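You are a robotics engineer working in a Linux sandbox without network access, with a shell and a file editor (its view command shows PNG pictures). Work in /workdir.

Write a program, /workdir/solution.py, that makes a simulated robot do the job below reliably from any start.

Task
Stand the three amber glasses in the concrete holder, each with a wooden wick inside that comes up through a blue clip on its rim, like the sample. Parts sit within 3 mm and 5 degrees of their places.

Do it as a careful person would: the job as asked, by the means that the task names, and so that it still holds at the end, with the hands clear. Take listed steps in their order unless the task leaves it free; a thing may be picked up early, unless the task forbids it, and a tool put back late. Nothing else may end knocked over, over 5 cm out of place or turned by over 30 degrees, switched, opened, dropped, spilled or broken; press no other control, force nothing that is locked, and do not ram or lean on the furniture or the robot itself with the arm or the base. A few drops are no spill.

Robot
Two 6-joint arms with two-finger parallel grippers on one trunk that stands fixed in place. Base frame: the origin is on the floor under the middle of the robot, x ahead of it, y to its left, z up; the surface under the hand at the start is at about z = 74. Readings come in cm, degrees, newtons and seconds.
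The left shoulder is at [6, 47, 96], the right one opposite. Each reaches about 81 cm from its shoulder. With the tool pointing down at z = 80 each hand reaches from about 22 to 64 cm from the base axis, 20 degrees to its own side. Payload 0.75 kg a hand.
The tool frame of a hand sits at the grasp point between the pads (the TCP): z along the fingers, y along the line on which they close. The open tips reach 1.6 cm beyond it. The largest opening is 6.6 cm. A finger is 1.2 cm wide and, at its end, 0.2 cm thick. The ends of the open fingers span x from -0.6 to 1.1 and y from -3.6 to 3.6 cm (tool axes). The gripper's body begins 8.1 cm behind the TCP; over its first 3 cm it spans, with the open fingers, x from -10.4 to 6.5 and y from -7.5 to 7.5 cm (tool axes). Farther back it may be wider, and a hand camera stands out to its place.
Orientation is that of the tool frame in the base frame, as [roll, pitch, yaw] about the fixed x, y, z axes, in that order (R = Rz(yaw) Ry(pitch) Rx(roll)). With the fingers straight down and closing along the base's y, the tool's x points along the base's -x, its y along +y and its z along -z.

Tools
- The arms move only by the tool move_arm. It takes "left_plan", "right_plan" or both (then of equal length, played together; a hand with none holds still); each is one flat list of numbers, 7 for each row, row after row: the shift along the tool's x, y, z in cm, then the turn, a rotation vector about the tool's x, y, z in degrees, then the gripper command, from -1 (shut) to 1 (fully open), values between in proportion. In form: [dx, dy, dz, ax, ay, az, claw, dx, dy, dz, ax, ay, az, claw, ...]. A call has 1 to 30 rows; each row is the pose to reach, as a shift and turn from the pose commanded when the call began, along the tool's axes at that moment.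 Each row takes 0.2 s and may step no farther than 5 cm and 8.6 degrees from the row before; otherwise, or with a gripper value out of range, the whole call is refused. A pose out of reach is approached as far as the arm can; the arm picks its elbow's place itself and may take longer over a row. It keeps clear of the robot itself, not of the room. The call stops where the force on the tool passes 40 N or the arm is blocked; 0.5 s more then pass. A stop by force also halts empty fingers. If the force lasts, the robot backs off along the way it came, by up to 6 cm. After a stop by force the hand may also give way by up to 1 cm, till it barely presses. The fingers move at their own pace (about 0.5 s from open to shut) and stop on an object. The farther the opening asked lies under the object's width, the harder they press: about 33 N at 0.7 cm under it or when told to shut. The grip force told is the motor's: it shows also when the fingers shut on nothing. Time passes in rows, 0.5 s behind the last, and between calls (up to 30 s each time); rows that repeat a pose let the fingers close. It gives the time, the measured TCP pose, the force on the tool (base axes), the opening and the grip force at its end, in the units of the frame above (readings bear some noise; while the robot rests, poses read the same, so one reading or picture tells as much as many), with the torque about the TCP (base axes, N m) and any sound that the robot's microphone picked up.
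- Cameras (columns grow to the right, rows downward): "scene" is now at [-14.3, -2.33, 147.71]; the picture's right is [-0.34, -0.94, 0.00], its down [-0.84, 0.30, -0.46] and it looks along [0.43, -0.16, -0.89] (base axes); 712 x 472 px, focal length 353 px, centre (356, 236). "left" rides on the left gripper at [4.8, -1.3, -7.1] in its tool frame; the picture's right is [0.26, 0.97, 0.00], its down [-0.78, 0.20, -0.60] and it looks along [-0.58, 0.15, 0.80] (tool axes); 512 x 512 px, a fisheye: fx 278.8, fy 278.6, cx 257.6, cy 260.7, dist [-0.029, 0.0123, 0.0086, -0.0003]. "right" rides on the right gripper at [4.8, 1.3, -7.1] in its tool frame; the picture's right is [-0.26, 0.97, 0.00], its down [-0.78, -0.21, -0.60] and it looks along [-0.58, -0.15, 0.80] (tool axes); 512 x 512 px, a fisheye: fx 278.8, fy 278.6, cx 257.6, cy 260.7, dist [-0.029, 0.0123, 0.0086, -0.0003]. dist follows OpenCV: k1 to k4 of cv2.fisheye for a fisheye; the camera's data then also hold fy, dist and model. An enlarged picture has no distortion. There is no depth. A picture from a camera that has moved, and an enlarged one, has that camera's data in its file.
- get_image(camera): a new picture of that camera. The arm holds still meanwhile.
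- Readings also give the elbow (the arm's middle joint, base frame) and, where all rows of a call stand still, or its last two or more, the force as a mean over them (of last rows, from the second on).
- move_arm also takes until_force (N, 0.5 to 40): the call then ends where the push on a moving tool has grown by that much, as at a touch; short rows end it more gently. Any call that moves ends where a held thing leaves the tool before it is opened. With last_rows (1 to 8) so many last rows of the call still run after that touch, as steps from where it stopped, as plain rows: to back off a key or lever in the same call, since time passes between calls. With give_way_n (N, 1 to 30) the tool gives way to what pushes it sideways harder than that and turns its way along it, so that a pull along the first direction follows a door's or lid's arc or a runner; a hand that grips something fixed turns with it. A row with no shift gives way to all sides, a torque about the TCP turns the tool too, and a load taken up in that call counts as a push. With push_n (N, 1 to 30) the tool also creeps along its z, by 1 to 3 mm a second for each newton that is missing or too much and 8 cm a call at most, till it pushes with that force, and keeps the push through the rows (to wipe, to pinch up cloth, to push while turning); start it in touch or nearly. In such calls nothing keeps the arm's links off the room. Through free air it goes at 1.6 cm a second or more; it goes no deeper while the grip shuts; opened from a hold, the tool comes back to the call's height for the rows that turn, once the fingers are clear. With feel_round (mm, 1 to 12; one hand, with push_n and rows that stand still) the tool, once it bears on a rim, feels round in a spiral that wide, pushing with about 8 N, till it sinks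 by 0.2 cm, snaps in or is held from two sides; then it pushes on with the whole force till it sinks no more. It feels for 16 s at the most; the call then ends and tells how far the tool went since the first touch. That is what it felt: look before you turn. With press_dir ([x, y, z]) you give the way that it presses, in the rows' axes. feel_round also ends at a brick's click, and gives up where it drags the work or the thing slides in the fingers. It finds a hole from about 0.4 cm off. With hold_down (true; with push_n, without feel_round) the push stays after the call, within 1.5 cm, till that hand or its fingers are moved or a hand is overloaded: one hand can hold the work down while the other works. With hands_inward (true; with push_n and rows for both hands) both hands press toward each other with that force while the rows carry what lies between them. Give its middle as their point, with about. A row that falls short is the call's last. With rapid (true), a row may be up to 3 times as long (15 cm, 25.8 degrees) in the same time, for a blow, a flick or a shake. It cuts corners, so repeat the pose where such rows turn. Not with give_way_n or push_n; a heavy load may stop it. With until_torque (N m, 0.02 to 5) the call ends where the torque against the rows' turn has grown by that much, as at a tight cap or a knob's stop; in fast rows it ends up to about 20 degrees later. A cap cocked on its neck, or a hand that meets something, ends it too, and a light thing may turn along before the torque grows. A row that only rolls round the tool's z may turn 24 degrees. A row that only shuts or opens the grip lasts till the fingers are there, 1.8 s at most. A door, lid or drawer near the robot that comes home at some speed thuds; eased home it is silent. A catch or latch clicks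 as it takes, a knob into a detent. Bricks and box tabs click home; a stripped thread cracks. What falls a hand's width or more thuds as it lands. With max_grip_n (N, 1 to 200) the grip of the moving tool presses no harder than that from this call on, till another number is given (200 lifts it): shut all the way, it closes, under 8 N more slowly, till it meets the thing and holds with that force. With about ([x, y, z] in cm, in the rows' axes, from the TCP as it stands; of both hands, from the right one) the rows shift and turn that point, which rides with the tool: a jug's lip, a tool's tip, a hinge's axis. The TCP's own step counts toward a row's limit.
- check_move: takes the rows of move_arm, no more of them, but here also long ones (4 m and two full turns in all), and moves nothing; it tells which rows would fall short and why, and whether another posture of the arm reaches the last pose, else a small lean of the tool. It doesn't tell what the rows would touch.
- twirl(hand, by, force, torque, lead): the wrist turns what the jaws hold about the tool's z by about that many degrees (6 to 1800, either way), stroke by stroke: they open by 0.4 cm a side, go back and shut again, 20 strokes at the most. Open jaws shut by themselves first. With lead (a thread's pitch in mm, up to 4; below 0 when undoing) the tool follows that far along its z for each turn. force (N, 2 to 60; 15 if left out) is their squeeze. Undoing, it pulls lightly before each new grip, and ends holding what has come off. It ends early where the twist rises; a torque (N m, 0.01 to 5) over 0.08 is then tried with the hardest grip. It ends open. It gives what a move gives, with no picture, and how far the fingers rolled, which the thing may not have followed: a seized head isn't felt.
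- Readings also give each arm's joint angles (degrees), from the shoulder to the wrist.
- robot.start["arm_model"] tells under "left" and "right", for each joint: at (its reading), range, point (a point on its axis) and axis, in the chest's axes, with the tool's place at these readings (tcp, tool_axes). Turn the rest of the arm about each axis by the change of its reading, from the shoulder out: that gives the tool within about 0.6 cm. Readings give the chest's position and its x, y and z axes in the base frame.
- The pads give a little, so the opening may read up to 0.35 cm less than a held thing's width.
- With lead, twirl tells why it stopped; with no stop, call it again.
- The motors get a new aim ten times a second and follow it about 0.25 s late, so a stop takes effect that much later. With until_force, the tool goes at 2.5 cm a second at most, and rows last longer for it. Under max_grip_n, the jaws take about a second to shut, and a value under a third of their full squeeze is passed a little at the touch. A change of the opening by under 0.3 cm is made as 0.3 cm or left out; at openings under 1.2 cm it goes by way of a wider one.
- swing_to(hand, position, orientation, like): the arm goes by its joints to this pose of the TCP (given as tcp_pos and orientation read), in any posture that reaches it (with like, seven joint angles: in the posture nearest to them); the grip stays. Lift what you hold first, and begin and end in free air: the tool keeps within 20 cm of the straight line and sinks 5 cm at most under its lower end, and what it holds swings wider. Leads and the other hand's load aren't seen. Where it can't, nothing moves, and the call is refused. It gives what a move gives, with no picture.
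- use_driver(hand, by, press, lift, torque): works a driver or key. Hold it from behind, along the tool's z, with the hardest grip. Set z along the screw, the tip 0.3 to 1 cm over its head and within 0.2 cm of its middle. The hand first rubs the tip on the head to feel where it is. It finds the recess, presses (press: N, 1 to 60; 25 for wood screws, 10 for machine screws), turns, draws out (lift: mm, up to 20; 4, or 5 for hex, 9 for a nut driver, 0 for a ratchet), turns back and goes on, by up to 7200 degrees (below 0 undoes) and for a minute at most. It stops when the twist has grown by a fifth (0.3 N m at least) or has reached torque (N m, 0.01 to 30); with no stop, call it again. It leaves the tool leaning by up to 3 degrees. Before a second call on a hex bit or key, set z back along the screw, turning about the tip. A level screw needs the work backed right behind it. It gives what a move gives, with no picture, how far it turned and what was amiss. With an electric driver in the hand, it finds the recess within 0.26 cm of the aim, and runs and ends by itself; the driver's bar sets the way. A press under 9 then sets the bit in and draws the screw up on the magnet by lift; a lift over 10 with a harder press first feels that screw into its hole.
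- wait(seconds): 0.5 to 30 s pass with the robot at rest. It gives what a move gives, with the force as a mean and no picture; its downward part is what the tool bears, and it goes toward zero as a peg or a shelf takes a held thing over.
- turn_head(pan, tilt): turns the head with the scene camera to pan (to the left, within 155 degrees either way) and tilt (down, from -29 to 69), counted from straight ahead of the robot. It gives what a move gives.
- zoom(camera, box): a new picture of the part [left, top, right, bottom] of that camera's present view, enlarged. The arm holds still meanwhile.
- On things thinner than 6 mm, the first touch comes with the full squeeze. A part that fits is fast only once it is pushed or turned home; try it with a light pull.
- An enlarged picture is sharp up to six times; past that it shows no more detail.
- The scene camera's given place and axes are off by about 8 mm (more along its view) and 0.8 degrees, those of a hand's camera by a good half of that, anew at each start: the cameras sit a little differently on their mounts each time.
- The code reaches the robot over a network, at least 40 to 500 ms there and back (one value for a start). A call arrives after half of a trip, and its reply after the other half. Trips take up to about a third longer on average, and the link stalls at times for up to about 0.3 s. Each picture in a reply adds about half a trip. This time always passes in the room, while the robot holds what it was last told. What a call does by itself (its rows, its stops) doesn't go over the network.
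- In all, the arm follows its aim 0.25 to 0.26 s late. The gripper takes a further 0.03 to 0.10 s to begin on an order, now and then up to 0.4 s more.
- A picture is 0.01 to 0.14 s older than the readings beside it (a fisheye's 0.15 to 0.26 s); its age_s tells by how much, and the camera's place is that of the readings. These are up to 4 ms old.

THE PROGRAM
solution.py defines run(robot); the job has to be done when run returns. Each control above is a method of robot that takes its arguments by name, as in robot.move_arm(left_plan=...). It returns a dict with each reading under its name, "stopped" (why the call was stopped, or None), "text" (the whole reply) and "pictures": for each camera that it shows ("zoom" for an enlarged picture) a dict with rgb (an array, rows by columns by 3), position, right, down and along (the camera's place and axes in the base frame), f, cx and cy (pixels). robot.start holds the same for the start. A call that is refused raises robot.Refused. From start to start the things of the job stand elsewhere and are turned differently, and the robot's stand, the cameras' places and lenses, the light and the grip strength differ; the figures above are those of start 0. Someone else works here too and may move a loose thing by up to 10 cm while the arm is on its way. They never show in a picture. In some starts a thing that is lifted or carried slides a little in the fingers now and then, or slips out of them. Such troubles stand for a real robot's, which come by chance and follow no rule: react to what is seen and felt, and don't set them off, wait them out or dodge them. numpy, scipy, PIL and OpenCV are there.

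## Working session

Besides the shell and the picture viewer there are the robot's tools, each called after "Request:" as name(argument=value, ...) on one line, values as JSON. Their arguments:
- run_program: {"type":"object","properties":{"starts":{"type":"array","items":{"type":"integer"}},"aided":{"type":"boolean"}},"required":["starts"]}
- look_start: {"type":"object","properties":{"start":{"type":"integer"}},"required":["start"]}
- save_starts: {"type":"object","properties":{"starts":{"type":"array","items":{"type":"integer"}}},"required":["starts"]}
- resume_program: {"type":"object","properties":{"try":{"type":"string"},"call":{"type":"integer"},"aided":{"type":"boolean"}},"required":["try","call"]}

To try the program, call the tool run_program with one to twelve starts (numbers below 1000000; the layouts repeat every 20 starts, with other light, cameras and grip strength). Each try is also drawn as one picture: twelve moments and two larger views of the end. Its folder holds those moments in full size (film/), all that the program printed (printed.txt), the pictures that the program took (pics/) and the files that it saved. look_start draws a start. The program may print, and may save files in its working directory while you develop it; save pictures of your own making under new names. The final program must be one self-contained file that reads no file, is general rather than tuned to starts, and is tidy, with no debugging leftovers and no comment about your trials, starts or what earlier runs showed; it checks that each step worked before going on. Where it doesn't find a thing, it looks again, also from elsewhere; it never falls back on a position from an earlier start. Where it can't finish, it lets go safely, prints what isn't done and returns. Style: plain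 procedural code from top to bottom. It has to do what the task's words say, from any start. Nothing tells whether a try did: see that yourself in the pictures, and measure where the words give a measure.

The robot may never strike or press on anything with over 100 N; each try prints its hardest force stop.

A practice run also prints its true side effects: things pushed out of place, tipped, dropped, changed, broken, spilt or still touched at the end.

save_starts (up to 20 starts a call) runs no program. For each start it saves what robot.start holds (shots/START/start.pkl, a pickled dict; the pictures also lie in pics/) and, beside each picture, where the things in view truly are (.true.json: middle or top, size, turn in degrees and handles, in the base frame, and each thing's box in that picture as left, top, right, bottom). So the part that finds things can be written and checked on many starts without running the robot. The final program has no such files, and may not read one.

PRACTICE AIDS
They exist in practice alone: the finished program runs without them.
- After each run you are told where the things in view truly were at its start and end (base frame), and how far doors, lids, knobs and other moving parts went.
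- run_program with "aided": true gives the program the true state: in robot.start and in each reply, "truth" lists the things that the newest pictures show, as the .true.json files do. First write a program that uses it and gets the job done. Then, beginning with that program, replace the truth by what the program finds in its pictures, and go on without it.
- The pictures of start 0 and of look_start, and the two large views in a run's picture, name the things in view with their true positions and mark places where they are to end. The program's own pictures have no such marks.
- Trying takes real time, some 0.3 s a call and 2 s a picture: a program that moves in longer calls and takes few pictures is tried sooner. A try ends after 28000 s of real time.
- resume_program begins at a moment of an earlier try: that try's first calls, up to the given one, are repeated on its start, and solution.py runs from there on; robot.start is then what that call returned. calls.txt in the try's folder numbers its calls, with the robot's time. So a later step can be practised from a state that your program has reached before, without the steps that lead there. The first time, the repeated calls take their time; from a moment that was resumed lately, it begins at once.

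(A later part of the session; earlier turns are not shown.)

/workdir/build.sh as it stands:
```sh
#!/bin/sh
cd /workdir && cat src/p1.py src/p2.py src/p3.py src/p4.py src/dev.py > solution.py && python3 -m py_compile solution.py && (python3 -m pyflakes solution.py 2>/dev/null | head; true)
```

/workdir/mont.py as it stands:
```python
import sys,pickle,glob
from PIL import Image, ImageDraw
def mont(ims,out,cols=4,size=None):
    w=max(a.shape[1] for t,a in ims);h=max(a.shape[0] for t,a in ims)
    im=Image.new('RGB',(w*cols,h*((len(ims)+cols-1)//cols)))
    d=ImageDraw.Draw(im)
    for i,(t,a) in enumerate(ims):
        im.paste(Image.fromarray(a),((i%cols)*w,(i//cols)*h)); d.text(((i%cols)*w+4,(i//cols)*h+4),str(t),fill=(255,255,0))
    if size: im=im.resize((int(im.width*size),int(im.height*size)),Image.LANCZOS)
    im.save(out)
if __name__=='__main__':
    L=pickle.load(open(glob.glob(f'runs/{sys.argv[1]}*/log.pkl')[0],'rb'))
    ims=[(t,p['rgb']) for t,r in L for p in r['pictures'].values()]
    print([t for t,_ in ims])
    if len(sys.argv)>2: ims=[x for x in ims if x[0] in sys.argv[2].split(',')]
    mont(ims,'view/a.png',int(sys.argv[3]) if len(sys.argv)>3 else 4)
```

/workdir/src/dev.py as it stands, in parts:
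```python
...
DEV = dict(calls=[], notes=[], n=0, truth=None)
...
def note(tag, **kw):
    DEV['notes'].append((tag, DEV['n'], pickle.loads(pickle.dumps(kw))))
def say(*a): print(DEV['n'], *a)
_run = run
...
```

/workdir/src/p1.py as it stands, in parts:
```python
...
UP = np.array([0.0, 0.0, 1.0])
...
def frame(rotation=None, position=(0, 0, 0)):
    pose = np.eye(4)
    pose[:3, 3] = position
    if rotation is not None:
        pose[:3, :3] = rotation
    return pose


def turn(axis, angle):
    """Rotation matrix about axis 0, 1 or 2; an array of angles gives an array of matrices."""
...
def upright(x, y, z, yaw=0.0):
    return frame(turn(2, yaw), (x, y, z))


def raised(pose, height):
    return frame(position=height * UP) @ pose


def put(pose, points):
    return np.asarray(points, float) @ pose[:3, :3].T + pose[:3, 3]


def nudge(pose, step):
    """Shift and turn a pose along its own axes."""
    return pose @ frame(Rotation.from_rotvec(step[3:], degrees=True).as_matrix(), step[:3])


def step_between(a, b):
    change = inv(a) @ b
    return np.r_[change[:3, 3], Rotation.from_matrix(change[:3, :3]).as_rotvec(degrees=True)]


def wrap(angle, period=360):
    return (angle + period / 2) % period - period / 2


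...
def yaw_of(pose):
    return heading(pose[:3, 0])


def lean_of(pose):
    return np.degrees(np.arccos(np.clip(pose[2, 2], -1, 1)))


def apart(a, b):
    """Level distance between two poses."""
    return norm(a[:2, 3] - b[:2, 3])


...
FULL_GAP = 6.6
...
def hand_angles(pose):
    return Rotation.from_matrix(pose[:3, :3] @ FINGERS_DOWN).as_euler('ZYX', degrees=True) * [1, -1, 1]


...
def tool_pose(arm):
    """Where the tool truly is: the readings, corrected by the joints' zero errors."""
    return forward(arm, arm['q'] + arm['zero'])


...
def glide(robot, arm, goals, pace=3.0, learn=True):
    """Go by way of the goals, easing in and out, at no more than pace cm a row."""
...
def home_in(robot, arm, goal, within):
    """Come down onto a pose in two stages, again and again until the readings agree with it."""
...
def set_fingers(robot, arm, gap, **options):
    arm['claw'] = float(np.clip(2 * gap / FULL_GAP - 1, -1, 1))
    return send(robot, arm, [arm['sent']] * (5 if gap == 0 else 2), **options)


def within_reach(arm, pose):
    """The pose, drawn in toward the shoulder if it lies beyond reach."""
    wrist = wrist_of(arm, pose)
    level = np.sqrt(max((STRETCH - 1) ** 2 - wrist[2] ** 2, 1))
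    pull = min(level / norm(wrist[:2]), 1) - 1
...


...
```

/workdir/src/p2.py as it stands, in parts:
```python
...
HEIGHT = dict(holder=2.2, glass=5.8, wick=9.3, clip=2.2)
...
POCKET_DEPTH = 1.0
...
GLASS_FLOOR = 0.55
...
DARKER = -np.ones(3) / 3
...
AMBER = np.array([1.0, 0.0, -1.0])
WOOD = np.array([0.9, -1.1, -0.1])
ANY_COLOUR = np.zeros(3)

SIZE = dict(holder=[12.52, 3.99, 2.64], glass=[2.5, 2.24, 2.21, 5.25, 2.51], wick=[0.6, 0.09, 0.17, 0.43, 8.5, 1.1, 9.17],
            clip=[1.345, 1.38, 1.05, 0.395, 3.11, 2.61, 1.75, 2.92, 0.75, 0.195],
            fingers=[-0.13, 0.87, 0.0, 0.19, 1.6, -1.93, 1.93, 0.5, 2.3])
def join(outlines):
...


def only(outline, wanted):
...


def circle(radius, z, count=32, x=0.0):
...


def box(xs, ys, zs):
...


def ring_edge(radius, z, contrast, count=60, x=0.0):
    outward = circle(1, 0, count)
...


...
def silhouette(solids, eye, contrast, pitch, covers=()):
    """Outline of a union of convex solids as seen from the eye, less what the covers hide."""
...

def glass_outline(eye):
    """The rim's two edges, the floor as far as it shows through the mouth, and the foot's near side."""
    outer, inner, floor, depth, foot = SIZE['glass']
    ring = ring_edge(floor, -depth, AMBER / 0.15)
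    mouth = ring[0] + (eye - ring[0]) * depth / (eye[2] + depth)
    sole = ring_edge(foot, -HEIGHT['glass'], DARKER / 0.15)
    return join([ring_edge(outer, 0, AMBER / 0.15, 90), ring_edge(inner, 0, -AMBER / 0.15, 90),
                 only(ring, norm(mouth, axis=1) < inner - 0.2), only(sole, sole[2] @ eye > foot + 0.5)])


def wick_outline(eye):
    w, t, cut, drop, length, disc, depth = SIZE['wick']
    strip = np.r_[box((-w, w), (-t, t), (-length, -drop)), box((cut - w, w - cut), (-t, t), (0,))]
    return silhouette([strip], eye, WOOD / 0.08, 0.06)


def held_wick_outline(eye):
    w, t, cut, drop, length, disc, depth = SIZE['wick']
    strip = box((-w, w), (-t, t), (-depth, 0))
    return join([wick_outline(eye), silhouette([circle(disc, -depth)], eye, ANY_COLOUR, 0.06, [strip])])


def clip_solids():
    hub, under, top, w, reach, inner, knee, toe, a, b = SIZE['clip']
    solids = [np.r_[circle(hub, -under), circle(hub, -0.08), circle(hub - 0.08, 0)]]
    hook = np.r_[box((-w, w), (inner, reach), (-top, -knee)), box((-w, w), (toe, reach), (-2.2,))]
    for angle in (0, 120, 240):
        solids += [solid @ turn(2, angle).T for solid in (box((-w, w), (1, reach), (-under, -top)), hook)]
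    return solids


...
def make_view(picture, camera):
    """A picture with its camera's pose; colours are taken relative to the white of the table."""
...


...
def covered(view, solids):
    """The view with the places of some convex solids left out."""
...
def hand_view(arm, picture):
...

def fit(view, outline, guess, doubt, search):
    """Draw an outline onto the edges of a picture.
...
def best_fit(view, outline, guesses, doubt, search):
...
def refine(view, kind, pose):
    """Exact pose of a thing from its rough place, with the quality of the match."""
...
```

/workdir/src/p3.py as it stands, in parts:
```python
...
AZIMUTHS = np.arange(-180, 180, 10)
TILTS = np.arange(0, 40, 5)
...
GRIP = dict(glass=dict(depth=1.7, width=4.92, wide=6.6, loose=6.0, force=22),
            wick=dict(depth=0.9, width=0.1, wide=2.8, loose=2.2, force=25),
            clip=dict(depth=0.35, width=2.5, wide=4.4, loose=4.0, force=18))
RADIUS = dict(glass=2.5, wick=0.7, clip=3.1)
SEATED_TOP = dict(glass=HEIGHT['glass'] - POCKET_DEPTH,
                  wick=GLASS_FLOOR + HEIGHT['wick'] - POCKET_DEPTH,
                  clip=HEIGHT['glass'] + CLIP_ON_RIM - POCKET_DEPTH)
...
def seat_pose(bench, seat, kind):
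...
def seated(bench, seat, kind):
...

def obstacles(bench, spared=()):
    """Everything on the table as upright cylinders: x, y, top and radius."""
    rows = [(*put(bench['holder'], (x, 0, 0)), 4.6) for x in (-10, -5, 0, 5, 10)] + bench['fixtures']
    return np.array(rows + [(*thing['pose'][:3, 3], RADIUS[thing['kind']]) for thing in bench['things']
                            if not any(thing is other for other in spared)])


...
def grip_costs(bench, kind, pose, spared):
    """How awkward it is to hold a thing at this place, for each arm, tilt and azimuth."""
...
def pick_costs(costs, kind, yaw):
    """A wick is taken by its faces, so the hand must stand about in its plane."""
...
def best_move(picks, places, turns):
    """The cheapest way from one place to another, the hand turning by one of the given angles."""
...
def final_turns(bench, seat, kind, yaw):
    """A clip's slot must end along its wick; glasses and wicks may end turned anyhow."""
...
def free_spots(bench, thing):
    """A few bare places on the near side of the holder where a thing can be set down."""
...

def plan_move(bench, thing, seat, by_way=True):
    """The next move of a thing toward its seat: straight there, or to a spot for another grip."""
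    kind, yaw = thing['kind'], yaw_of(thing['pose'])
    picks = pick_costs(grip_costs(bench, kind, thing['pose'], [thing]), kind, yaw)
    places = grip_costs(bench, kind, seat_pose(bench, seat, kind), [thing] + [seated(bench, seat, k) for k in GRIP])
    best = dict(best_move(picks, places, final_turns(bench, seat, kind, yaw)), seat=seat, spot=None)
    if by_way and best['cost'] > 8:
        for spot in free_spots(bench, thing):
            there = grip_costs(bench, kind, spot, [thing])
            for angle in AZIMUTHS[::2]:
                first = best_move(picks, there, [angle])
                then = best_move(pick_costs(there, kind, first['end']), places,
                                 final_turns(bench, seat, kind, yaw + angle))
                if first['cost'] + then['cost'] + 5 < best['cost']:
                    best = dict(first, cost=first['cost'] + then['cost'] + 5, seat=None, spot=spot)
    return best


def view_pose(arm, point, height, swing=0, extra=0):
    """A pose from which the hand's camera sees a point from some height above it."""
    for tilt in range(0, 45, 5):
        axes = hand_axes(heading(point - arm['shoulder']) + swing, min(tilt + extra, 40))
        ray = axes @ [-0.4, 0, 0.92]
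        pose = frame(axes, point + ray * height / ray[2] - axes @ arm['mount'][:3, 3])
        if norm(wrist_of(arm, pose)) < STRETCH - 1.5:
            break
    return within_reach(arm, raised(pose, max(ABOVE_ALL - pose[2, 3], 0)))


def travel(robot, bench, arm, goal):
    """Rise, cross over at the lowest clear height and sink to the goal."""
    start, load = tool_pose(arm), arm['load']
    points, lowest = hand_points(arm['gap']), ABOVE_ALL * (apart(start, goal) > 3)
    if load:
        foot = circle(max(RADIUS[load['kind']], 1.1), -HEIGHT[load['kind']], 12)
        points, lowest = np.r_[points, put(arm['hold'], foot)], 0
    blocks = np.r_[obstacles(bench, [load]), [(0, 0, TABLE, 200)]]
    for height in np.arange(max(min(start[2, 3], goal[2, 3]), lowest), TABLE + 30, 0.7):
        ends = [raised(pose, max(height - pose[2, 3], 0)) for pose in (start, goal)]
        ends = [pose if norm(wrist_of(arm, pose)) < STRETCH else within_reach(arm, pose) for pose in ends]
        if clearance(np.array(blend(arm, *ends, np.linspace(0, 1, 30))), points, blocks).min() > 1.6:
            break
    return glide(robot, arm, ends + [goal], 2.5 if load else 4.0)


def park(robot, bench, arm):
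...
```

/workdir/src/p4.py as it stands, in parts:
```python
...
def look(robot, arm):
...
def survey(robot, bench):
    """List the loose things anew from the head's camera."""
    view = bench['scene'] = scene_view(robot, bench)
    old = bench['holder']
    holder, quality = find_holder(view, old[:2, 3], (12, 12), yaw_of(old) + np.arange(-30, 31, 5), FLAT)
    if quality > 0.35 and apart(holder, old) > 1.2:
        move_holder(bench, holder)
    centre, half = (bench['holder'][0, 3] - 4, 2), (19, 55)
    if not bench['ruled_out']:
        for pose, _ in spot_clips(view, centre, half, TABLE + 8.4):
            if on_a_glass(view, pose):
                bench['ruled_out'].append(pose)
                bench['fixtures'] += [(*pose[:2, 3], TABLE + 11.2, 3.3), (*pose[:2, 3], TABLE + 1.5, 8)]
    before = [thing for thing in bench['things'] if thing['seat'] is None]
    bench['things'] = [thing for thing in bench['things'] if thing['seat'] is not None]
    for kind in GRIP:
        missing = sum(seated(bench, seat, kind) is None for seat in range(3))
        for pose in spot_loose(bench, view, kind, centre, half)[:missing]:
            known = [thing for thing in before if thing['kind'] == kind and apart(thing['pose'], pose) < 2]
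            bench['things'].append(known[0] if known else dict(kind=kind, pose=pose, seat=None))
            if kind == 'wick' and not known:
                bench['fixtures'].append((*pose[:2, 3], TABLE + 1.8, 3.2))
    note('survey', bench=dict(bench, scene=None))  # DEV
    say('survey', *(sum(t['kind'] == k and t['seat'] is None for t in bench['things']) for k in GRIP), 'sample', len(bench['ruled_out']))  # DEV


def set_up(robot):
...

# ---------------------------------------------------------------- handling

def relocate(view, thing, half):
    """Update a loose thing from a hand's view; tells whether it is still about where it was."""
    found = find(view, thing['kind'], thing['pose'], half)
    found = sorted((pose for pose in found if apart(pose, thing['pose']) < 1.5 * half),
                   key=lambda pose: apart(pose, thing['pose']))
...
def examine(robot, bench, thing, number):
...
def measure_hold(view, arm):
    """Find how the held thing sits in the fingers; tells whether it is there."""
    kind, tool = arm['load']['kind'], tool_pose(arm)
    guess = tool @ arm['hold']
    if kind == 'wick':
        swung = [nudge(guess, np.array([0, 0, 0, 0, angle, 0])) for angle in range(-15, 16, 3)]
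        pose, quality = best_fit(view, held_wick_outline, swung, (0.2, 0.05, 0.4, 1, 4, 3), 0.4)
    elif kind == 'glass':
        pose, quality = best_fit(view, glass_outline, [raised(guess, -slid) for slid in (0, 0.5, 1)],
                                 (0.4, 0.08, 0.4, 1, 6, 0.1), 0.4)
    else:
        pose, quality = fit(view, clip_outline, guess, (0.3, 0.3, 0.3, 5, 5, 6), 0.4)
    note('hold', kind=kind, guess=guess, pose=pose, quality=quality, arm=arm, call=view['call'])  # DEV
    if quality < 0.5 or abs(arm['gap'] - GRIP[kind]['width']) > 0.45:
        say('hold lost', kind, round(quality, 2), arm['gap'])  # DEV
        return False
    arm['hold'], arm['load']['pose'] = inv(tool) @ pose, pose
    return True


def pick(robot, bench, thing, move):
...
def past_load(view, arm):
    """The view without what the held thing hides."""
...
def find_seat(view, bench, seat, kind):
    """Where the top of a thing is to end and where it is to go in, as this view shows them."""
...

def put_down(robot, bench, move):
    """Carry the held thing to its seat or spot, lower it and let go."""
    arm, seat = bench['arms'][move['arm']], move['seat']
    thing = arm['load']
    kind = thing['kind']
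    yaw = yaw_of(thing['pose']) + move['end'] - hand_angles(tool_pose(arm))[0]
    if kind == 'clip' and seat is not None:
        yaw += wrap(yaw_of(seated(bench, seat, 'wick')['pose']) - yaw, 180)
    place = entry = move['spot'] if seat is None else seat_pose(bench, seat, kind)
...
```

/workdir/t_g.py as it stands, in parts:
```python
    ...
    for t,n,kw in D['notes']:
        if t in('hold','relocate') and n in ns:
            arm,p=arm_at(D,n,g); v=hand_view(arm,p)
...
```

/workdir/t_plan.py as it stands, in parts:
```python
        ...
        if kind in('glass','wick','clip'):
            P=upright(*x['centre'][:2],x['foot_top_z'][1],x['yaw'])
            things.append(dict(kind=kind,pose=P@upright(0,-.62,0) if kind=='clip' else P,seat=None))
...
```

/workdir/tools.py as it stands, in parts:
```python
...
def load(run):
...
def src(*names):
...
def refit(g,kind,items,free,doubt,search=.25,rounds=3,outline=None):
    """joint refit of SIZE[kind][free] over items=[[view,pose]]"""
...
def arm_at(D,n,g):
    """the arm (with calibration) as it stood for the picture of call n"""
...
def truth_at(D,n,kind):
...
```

View /workdir/view/a.png

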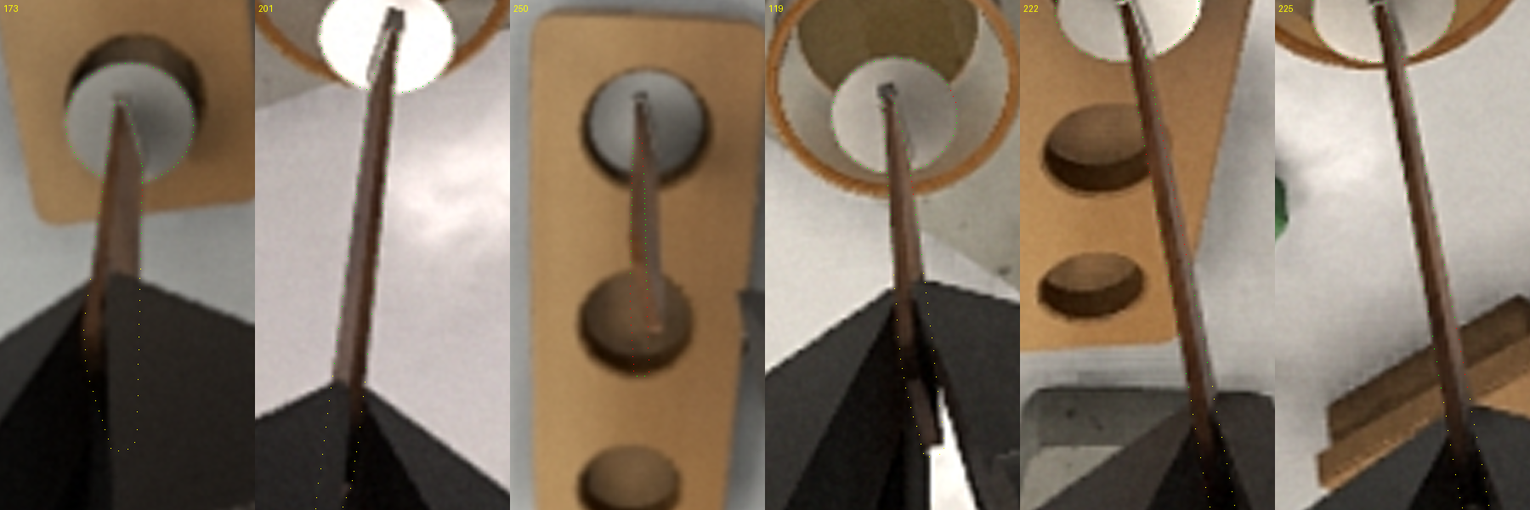

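```bash
cd /workdir && python3 - <<'EOF'
s=open('/workdir/src/p2.py').read()
old=s[s.index("def glass_outline"):s.index("def clip_solids")]
s=s.replace(old,'''def glass_outline(eye):
    """The rim's two edges, and the floor as far as it shows through the mouth."""
    outer, inner, floor, depth = SIZE['glass']
    ring = ring_edge(floor, -depth, AMBER / 0.15)
    mouth = ring[0] + (eye - ring[0]) * depth / (eye[2] + depth)
    return join([ring_edge(outer, 0, AMBER / 0.22, 120), ring_edge(inner, 0, -AMBER / 0.15, 40),
                 only(ring, norm(mouth, axis=1) < inner - 0.2)])


def held_wick_outline(eye):
    w, t, cut, drop, length, disc, depth = SIZE['wick']
    strip = np.r_[box((-w, w), (-t, t), (-length, -drop)), box((cut - w, w - cut), (-t, t), (0,))]
    return join([silhouette([strip], eye, (WOOD + DARKER / 3) / 0.08, 0.06),
                 silhouette([circle(disc, -depth)], eye, ANY_COLOUR, 0.06, [box((-w, w), (-t, t), (-depth, 0))])])


def wick_outline(eye):
    """A rack or a glass may hide the near half of the foot."""
    outline = held_wick_outline(eye)
    return only(outline, outline[3].any(1) | (outline[0][:, :2] @ eye[:2] < 0))


''')
s=s.replace("glass=[2.5, 2.24, 2.21, 5.25, 2.51]","glass=[2.5, 2.24, 2.21, 5.25]").replace("8.5, 1.1, 9.17]","8.5, 1.12, 9.17]")
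open('/workdir/src/p2.py','w').write(s)
EOF
cat > t_reg.py <<'EOF'
from tools import *
import sys
g=src('p1','p2','p3'); globals().update(g)
I=dict(glass=[],wick=[],clip=[]); HW=[]
for run in sys.argv[1:]:
  for d in sorted(glob.glob('runs/'+run)):
    D=load(os.path.basename(d))
    for t,n,kw in D['notes']:
        if t=='hold' and kw['kind']=='glass':
            arm,p=arm_at(D,n,g); v=make_view(p,tool_pose(arm)@arm['mount'])
            R=[fit(v,glass_outline,nudge(kw['guess'],np.array(s)),(0.4, 0.08, 0.4, 1, 6, 0.1),.4) for s in([0]*6,[0,0,-.5,0,0,0],[.3,0,0,0,4,0])]
            print(n,'hold',*[f"{q:.2f} {step_between(kw['guess'],G)[[0,2,4]]}" for G,q in R],'lean',round(lean_of(R[0][0]),1)); I['glass'].append([v,R[0][0]])
        if t=='relocate' and kw['thing']['kind']=='wick':
            arm,p=arm_at(D,n,g); v=hand_view(arm,p); G,q=refine(v,'wick',kw['thing']['pose']); x=min(truth_at(D,n,'wick'),key=lambda x:norm(x['centre'][:2]-G[:2,3]),default=None)
            if x: print(n,'wick',round(q,2),G[:3,3]-[*x['centre'][:2],x['foot_top_z'][1]],round(wrap(yaw_of(G)-x['yaw'],180))); I['wick'].append([v,G])
        if t=='check' and kw['wick'] and not kw['clip']:
            arm,p=arm_at(D,n,g); v=hand_view(arm,p); rim,q0=fit(v,glass_outline,kw['rim'],(0.4, 0.4, 0.3, 4, 4, 0.1), 0.5)
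            G,q=fit(v,wick_outline,upright(*rim[:3,3]+4.05*UP,yaw_of(kw['wick']['pose'])),(0.5, 0.5, 0.05, 0.5, 0.5, 4), 0.5)
            x,y=[min(truth_at(D,n,k),key=lambda x:norm(x['centre'][:2]-G[:2,3]),default=None) for k in('wick','glass')]
            if x and y: print(n,'check',round(q0,2),round(q,2),(G-rim)[:3,3],np.subtract(x['centre'],y['centre']),'az',hand_angles(tool_pose(arm))[:2].round()); I['wick'].append([v,G])
refit(g,'glass',I['glass'],[1,2,3],(1,1,1,2,2,1),rounds=2)
refit(g,'wick',I['wick'],[1,2,3,4,5],(1,1,.1,.5,.5,5),rounds=3,search=.15)
EOF
python3 t_reg.py '015*'; python3 t_sample.py | grep '^   ' | cut -c1-170
```

```text
44 hold 0.82 [ 0.02  0.02 -0.49] 0.81 [ 0.03  0.02 -0.49] 0.82 [ 0.03  0.02 -0.48] lean 0.5
46 hold 0.85 [ 0.03 -0.02 -0.18] 0.85 [ 0.03 -0.02 -0.21] 0.85 [ 0.03 -0.02 -0.18] lean 0.2
67 hold 0.83 [-0.02  0.02 -0.56] 0.84 [-0.02  0.02 -0.56] 0.84 [-0.02  0.02 -0.54] lean 0.4
69 hold 0.88 [ 0.01 -0.   -0.12] 0.88 [ 0.01 -0.   -0.12] 0.88 [ 0.01 -0.   -0.11] lean 0.6
94 hold 0.86 [ 0.04 -0.   -0.11] 0.86 [ 0.04 -0.   -0.13] 0.85 [ 0.04 -0.   -0.11] lean 0.2
96 hold 0.82 [ 0.01 -0.01 -0.2 ] 0.81 [ 0.01 -0.02 -0.21] 0.81 [ 0.01 -0.01 -0.19] lean 0.1
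108 wick 0.91 [0.66 0.51 0.02] -2
111 wick 0.9 [ 0.59  0.57 -0.09] 1
131 check 0.94 0.82 [0.04 0.03 4.05] [0.  0.1 2.3] az [51.  5.]
159 wick 0.9 [ 0.67  0.59 -0.12] 1
162 wick 0.91 [ 0.45  0.67 -0.07] 0
183 check 0.92 0.84 [0.11 0.14 4.05] [0.1 0.2 2.3] az [58. 21.]
212 wick 0.93 [0.75 0.54 0.05] 3
216 wick 0.89 [0.6  0.66 0.09] 1
237 check 0.83 0.77 [0.18 0.23 4.06] [0.1 0.2 2.3] az [60. 36.]
44 hold 0.75 [ 0.07  0.18 -1.12] 0.75 [ 0.08  0.17 -1.15] 0.75 [ 0.08  0.17 -1.13] lean 0.3
46 hold 0.78 [-0.07 -0.01 -0.45] 0.78 [-0.07 -0.01 -0.45] 0.78 [-0.07 -0.01 -0.45] lean 0.0
67 hold 0.76 [-0.    0.06 -0.45] 0.76 [-0.    0.06 -0.45] 0.76 [-0.    0.06 -0.44] lean 0.6
70 hold 0.85 [ 0.    0.   -0.22] 0.85 [ 0.   -0.   -0.23] 0.86 [ 0.    0.   -0.22] lean 0.4
94 hold 0.89 [ 0.02  0.04 -0.26] 0.89 [ 0.02  0.04 -0.27] 0.89 [ 0.02  0.04 -0.25] lean 0.2
96 hold 0.89 [-0.    0.02 -0.02] 0.89 [-0.    0.01 -0.02] 0.89 [-0.    0.02 -0.01] lean 0.4
109 wick 0.91 [-0.03 -0.22 -0.15] -3
112 wick 0.91 [ 0.06 -0.12 -0.1 ] -2
132 check 0.9 0.75 [0.25 0.07 4.05] [0.2 0.2 2.3] az [50. 26.]
164 wick 0.91 [-0.03 -0.06 -0.12] -3
167 wick 0.88 [-0.15 -0.18 -0.08] -1
190 wick 0.95 [-0.3  -0.33 -0.  ] 3
193 wick 0.94 [-0.35 -0.35  0.04] 2
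219 check 0.95 0.35 [-1.21  0.49  4.05] [-1.5  0.5  2. ] az [-41.  25.]
247 wick 0.9 [-0.07 -0.18 -0.07] -4
250 wick 0.84 [-0.11 -0.18 -0.32] -3
261 wick 0.92 [ 0.16 -0.09 -0.39] -2
264 wick 0.85 [-0.09 -0.13 -0.38] -1
287 wick 0.96 [-0.27 -0.29 -0.01] 2
290 wick 0.95 [-0.3  -0.29 -0.01] 2
314 check 0.73 0.72 [0.04 0.07 4.05] [0.  0.  2.3] az [-40.  20.]
glass [2.5, 2.233, 2.236, 5.311] rms 0.42
glass [2.5, 2.226, 2.247, 5.33] rms 0.404
wick [0.6, 0.084, 0.155, 0.365, 8.458, 1.117, 9.17] rms 0.296
wick [0.6, 0.08, 0.159, 0.348, 8.432, 1.113, 9.17] rms 0.298
wick [0.6, 0.078, 0.159, 0.332, 8.425, 1.111, 9.17] rms 0.292
    1.00/0.90:0.4 1.00/0.88:0.5 1.00/0.84:0.6 0.97/0.57:X(17,17) 0.90/0.29:X(20,-55) 0.88/0.43:X(20,11) 0.86/0.43:X(17,18) 0.82/0.57:X(17,17) 0.81/0.84:0.5 0.80/0.27:X(19
    1.00/0.87:0.2 1.00/0.88:0.2 1.00/0.90:0.2 0.80/0.87:0.3 0.80/0.90:0.3 0.76/0.51:X(6,60) 0.73/0.41:S 0.70/0.88:0.3 0.69/0.58:S 0.65/0.73:1.0 0.64/0.68:1.1 0.64/0.38:S 
    1.00/0.88:0.6 1.00/0.89:0.6 1.00/0.89:0.5 0.75/0.89:0.6 0.74/0.42:S 0.72/0.42:S 0.71/0.89:0.7 0.70/0.87:0.7 0.68/0.46:S 0.68/0.74:0.9 0.64/0.45:S 0.63/0.41:X(15,16) 0
    1.00/0.41:X(-28,-61) 1.00/0.42:X(-28,-54) 1.00/0.88:0.3 1.00/0.88:0.3 1.00/0.86:0.2 0.87/0.46:S 0.80/0.86:0.4 0.80/0.88:0.4 0.80/0.89:0.5 0.79/0.42:X(-28,-61) 0.78/0.
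    1.00/0.46:X(-29,-50) 1.00/0.89:0.1 1.00/0.88:0.1 1.00/0.86:0.0 0.80/0.90:0.2 0.80/0.86:0.2 0.80/0.63:2.3 0.78/0.38:X(-29,-50) 0.75/0.89:0.3 0.74/0.42:S 0.73/0.45:X(-3
    1.00/0.91:0.3 1.00/0.88:0.4 1.00/0.60:X(16,17) 0.96/0.88:0.4 0.92/0.44:X(16,18) 0.77/0.24:X(16,-52) 0.76/0.40:X(14,16) 0.72/0.34:S 0.72/0.88:0.5 0.70/0.90:0.4 0.70/0.
    1.00/0.89:0.2 1.00/0.88:0.2 1.00/0.90:0.2 0.93/0.40:X(-29,-46) 0.80/0.90:0.2 0.76/0.54:X(6,60) 0.73/0.89:0.3 0.72/0.44:S 0.70/0.88:0.3 0.70/0.33:X(13,16) 0.67/0.39:X(
    1.00/0.41:X(-28,-62) 1.00/0.44:X(-28,-54) 1.00/0.89:0.3 1.00/0.89:0.3 1.00/0.91:0.3 0.84/0.49:S 0.82/0.44:X(-28,-54) 0.82/0.45:X(-29,-60) 0.80/0.89:0.5 0.80/0.89:0.5 
    1.00/0.89:0.3 1.00/0.88:0.3 1.00/0.86:0.4 0.95/0.66:X(18,17) 0.93/0.43:X(21,10) 0.88/0.53:X(18,18) 0.88/0.36:X(18,-54) 0.87/0.66:S 0.86/0.53:X(21,8) 0.82/0.51:X(20,19
    1.00/0.37:X(-33,-53) 1.00/0.42:X(-29,-51) 1.00/0.88:0.3 1.00/0.89:0.4 1.00/0.88:0.4 0.89/0.43:X(-29,-52) 0.85/0.45:X(-32,-47) 0.80/0.65:2.8 0.80/0.89:0.5 0.80/0.89:0.
    1.00/0.89:0.3 1.00/0.82:0.5 1.00/0.64:X(17,17) 0.99/0.89:0.2 0.90/0.47:X(17,18) 0.83/0.44:X(9,48) 0.77/0.57:X(17,16) 0.75/0.29:X(17,-54) 0.74/0.30:X(16,-52) 0.73/0.31
```

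```bash
cd /workdir && sed -i 's/glass=\[2.5, 2.24, 2.21, 5.25\], wick=\[[^]]*\]/glass=[2.5, 2.23, 2.24, 5.3], wick=[0.6, 0.08, 0.16, 0.35, 8.45, 1.115, 9.17]/' src/p2.py && python3 - <<'EOF'
s=open('/workdir/src/p2.py').read()
s=s.replace('''def clip_solids():''','''def wick_end_outline(eye):
    """The part that stands out above a clip."""
    outline = held_wick_outline(eye)
    return only(outline, outline[0][:, 2] > -2.4)


def clip_solids():''')
open('/workdir/src/p2.py','w').write(s)

s=open('/workdir/src/p3.py').read()
s=s.replace('''        foot = circle(max(RADIUS[load['kind']], 1.1), -HEIGHT[load['kind']], 12)
''','''        foot = np.concatenate([circle(max(RADIUS[load['kind']], 1.1) * share, -HEIGHT[load['kind']], 12) for share in (0, 0.5, 1)])
''')
old=s[s.index("def plan_move"):s.index("def view_pose")]
s=s.replace(old,'''def plan_move(bench, thing, seat, straight=True):
    """The next move of a thing toward a seat: straight there, or to a spot for another grip.

    Without a seat the thing is only set aside.
    """
    kind, yaw = thing['kind'], yaw_of(thing['pose'])
    picks = pick_costs(grip_costs(bench, kind, thing['pose'], [thing] + stack_at(bench, thing['pose'])), kind, yaw)
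    for number, arm in enumerate(bench['arms']):
        if arm['load'] is thing:
            azimuth, _, _ = hand_angles(tool_pose(arm))
            tilt = hand_angles(inv(thing['pose'] @ upright(0, 0, 0, -yaw)) @ tool_pose(arm))[1]
            picks[:] = np.inf
            picks[number, abs(TILTS - tilt).argmin(), abs(wrap(AZIMUTHS - azimuth)).argmin()] = 0
    best = dict(cost=np.inf)
    if seat is not None:
        target = seat_pose(bench, seat, kind)
        places = grip_costs(bench, kind, target, [thing] + stack_at(bench, target))
        if straight:
            best = dict(best_move(picks, places, final_turns(bench, seat, kind, yaw)), seat=seat, spot=None)
    for spot in free_spots(bench, thing) if best['cost'] > 6 else []:
        there = grip_costs(bench, kind, spot, [thing])
        for angle in AZIMUTHS[::2]:
            first = best_move(picks, there, [angle])
            cost = first['cost'] + 5
            if seat is not None:
                cost += best_move(pick_costs(there, kind, first['end']), places,
                                  final_turns(bench, seat, kind, yaw + angle))['cost']
            if cost < best['cost']:
                best = dict(first, cost=cost, seat=None, spot=spot)
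    return best


''')
s=s.replace('''def obstacles(''','''def stack_at(bench, pose):
    return [thing for thing in bench['things'] if apart(thing['pose'], pose) < 2]


def obstacles(''')
open('/workdir/src/p3.py','w').write(s)

s=open('/workdir/src/p4.py').read()
s=s.replace('''        pose, quality = best_fit(view, glass_outline, [raised(guess, -slid) for slid in (0, 0.5, 1)],
                                 (0.4, 0.08, 0.4, 1, 6, 0.1), 0.4)''','''        pose, quality = best_fit(dict(view, clear=np.ones_like(view['clear'])), glass_outline,
                                 [raised(guess, -slid) for slid in (0, 0.5, 1)], (0.4, 0.08, 0.4, 1, 6, 0.1), 0.4)''')
s=s.replace("(0.2, 0.05, 0.4, 1, 4, 3)","(0.2, 0.05, 0.3, 1, 4, 3)")
old=s[s.index("def put_down("):]
s=s.replace(old,'''def lower(robot, arm, kind, entry, place, depth):
    """Bring the held thing in at the entry and down to its place; tells whether it got there."""
    def tool_for(pose, height):
        return raised(pose, height) @ inv(arm['hold'])

    def reaches(pose, height, slack):
        goal = tool_for(pose, height)
        return glide(robot, arm, [goal], 0.5, learn=False) and tool_pose(arm)[2, 3] - goal[2, 3] < slack

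    if not home_in(robot, arm, tool_for(entry, depth + 0.4), 0.1):
        return False
    note('entry', goal=tool_for(entry, depth + 0.4), arm=arm, view=look(robot, arm)['call'])  # DEV
    if depth > 2 and not (reaches(entry, depth - 1.3, 0.8) and reaches(place, 1.5, 0.8)):
        return False
    if kind == 'wick' and depth > 2 and not home_in(robot, arm, tool_for(place, 0.5), 0.08):
        return False
    done = reaches(place, -0.4, 0.9) if kind == 'clip' and depth > 2 else reaches(place, 0, 0.65)
    note('down', goal=tool_for(place, 0), arm=arm, view=look(robot, arm)['call'])  # DEV
    return done


def put_down(robot, bench, move):
    """Carry the held thing to its seat or spot, lower it and let go."""
    arm, seat = bench['arms'][move['arm']], move['seat']
    thing = arm['load']
    kind = thing['kind']
    yaw = yaw_of(thing['pose']) + move['end'] - hand_angles(tool_pose(arm))[0]
    if kind == 'clip' and seat is not None:
        yaw += wrap(yaw_of(seated(bench, seat, 'wick')['pose']) - yaw, 180)
    place = entry = move['spot'] if seat is None else seat_pose(bench, seat, kind)
    depth = 0.1 if seat is None else ENTRY_DEPTH[kind]
    for shift in RETRIES:
        if not travel(robot, bench, arm, upright(*place[:3, 3] + (depth + 1.8) * UP, yaw) @ inv(arm['hold'])):
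            return False
        view = look(robot, arm)
        if not measure_hold(view, arm):
            return False
        if seat is not None:
            found = find_seat(past_load(view, arm), bench, seat, kind)
            if found is None:
                say('seat not seen', kind)  # DEV
                return False
            place, entry = found
        shift = turn(2, move['end']) @ shift
        if lower(robot, arm, kind, upright(*entry[:3, 3] + shift, yaw),
                 upright(*place[:3, 3] + shift * (kind == 'glass'), yaw), depth):
            break
        say('stuck', kind)  # DEV
    else:
        return False
    set_fingers(robot, arm, GRIP[kind]['loose'])
    thing.update(pose=upright(*place[:3, 3], yaw), seat=seat)
    arm['load'] = None
    glide(robot, arm, [within_reach(arm, raised(tool_pose(arm), 5.5))], 0.8, learn=False)
    set_fingers(robot, arm, FULL_GAP)
    view = look(robot, arm)
    return relocate(view, thing, 1.5) if seat is None else check_seat(view, bench, seat)


def check_seat(view, bench, seat):
    """Whether all that has been put into a seat sits as it should."""
    glass, wick, clip = (seated(bench, seat, kind) for kind in GRIP)
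    out = []  # DEV
    if clip:
        top, quality = fit(view, clip_outline, clip['pose'], (0.4, 0.4, 0.4, 5, 5, 10), 0.5)
        guess = raised(upright(*top[:3, 3], yaw_of(top)), SEATED_TOP['wick'] - SEATED_TOP['clip'])
        end, shown = fit(view, wick_end_outline, guess, (0.15, 0.1, 0.2, 1, 1, 5), 0.3)
        out += [quality, shown]  # DEV
        view = covered(view, [put(top, solid) for solid in clip_solids()])
    rim, quality = fit(view, glass_outline, glass['pose'], (0.4, 0.4, 0.3, 4, 4, 0.1), 0.5)
    out.append(quality)  # DEV
    note('check', glass=glass, rim=rim, wick=wick, clip=clip, camera=view['camera'], call=view['call'])  # DEV
    if not wick:
        top = glass['pose'] = rim
    elif not clip:
        guess = upright(*rim[:3, 3] + (SEATED_TOP['wick'] - SEATED_TOP['glass']) * UP, yaw_of(wick['pose']))
        top, quality = fit(view, wick_outline, guess, (0.5, 0.5, 0.05, 0.5, 0.5, 4), 0.5)
        wick['pose'] = frame(position=(glass['pose'] - rim)[:3, 3]) @ top
        out.append(quality)  # DEV
    say(' check', np.round(out, 2), (top - (rim if wick else seat_pose(bench, seat, 'glass')))[:3, 3], round(lean_of(top), 1))  # DEV
    return True


def recover(robot, bench):
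    """After a step that failed: get clear, see what the hands hold and take stock."""
    for arm in bench['arms']:
        load = arm['load']
        if load and not measure_hold(look(robot, arm), arm):
            bench['things'] = [thing for thing in bench['things'] if thing is not load]
            arm['load'] = None
        if not arm['load'] and arm['gap'] < FULL_GAP - 0.3:
            set_fingers(robot, arm, min(arm['gap'] + 2, FULL_GAP))
    survey(robot, bench)


def open_seats(bench):
    """What is to be done next: the glasses first, then wick and clip for one glass after the other."""
    glasses = [(seat, 'glass') for seat in range(3) if not seated(bench, seat, 'glass')]
    return glasses or [(seat, kind) for seat in range(3) for kind in ('wick', 'clip') if not seated(bench, seat, kind)][:1]


def choose(bench):
    """The hardest of the open seats, and the thing that gets there most easily."""
    options = []
    held = [arm['load'] for arm in bench['arms'] if arm['load']]
    for seat, kind in open_seats(bench):
        loose = [thing for thing in held or bench['things'] if thing['kind'] == kind and thing['seat'] is None]
        moves = [(plan_move(bench, thing, seat), thing, seat) for thing in loose]
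        options += sorted((entry for entry in moves if entry[0]['cost'] < np.inf), key=lambda entry: entry[0]['cost'])[:1]
    return max(options, key=lambda entry: entry[0]['cost'], default=None)


def advance(robot, bench):
    """Move one thing; tells whether that worked."""
    choice = choose(bench)
    if choice is None:
        return False
    move, thing, seat = choice
    if bench['arms'][move['arm']]['load'] is not thing:
        if not examine(robot, bench, thing, move['arm']):
            say('not seen', thing['kind'], thing['pose'][:2, 3])  # DEV
            return False
        move = plan_move(bench, thing, seat)
        if move['cost'] == np.inf:
            return False
        say(thing['kind'], thing['pose'][:2, 3].round(), 'LR'[move['arm']], move['tilt'], move['seat'], end='')  # DEV
        if not pick(robot, bench, thing, move):
            return False
    return put_down(robot, bench, move)


def run(robot):
    bench = set_up(robot)
    troubles = 0
    while open_seats(bench) and troubles < 4:
        if not advance(robot, bench):
            troubles += 1
            say('TROUBLE')  # DEV
            recover(robot, bench)
    for arm in bench['arms']:
        park(robot, bench, arm)
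''')
s=s.replace('''# ---------------------------------------------------------------- handling
''','''# ---------------------------------------------------------------- handling

ENTRY_DEPTH = dict(glass=POCKET_DEPTH, wick=HEIGHT['glass'] - GLASS_FLOOR, clip=SEATED_TOP['wick'] - SEATED_TOP['glass'])
RETRIES = np.array([(0, 0, 0), (0, 0, 0), (-0.3, 0, 0), (0.3, 0, 0), (0, -0.3, 0), (0, 0.3, 0)])

''')
s=s.replace('''    before = [thing for thing in bench['things'] if thing['seat'] is None]
    bench['things'] = [thing for thing in bench['things'] if thing['seat'] is not None]
    for kind in GRIP:
        missing = sum(seated(bench, seat, kind) is None for seat in range(3))
''','''    before = bench['things']
    bench['things'] = [thing for thing in before
                       if thing['seat'] is not None or any(arm['load'] is thing for arm in bench['arms'])]
    for kind in GRIP:
        missing = 3 - sum(thing['kind'] == kind for thing in bench['things'])
''')
s=s.replace("if thing['kind'] == kind and apart(thing['pose'], pose) < 2]","if thing['kind'] == kind and thing['seat'] is None and apart(thing['pose'], pose) < 2]")
open('/workdir/src/p4.py','w').write(s)

s=open('/workdir/src/dev.py').read()
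s=s.replace("def say(*a): print(DEV['n'], *a)","""def say(*a, **k):
    DEV.setdefault('said', []).append(' '.join(map(str, (DEV['n'], *a))))
    if str(a[0]).strip() not in ('check', 'glass', 'wick', 'clip'): print(DEV['n'], *a)""")
open('/workdir/src/dev.py','w').write(s)
EOF
./build.sh; sed -i 's/^g=src/SIZE=0;g=src/' t_plan.py; python3 t_plan.py | head -4
```

```text
0 gL5:0 gL0:1 gR0:0 wR5:1 cR5:0 wR20:2 cL5:0 wR35:6 cR0:5* cL0:0 1
1 gL10:0 gL0:0 gL0:0 wR30:4 cL10:0 wL30:4 cR0:5* cL0:0 wR10:6* wL0:0 cR0:5* cL0:0 2
2 gR25:2 gL0:5* gL15:1 gL0:5* gR10:0 wR10:1 cR10:0 wR25:3 cR25:3 wR0:7* wL20:1 cR0:6* cL15:1 2
3 gL15:1 gL5:0 gL0:0 wL35:5 cL20:2 wR0:6* wL10:0 cL5:1 wR0:6* wL5:0 cR0:5* cL0:0 2
```

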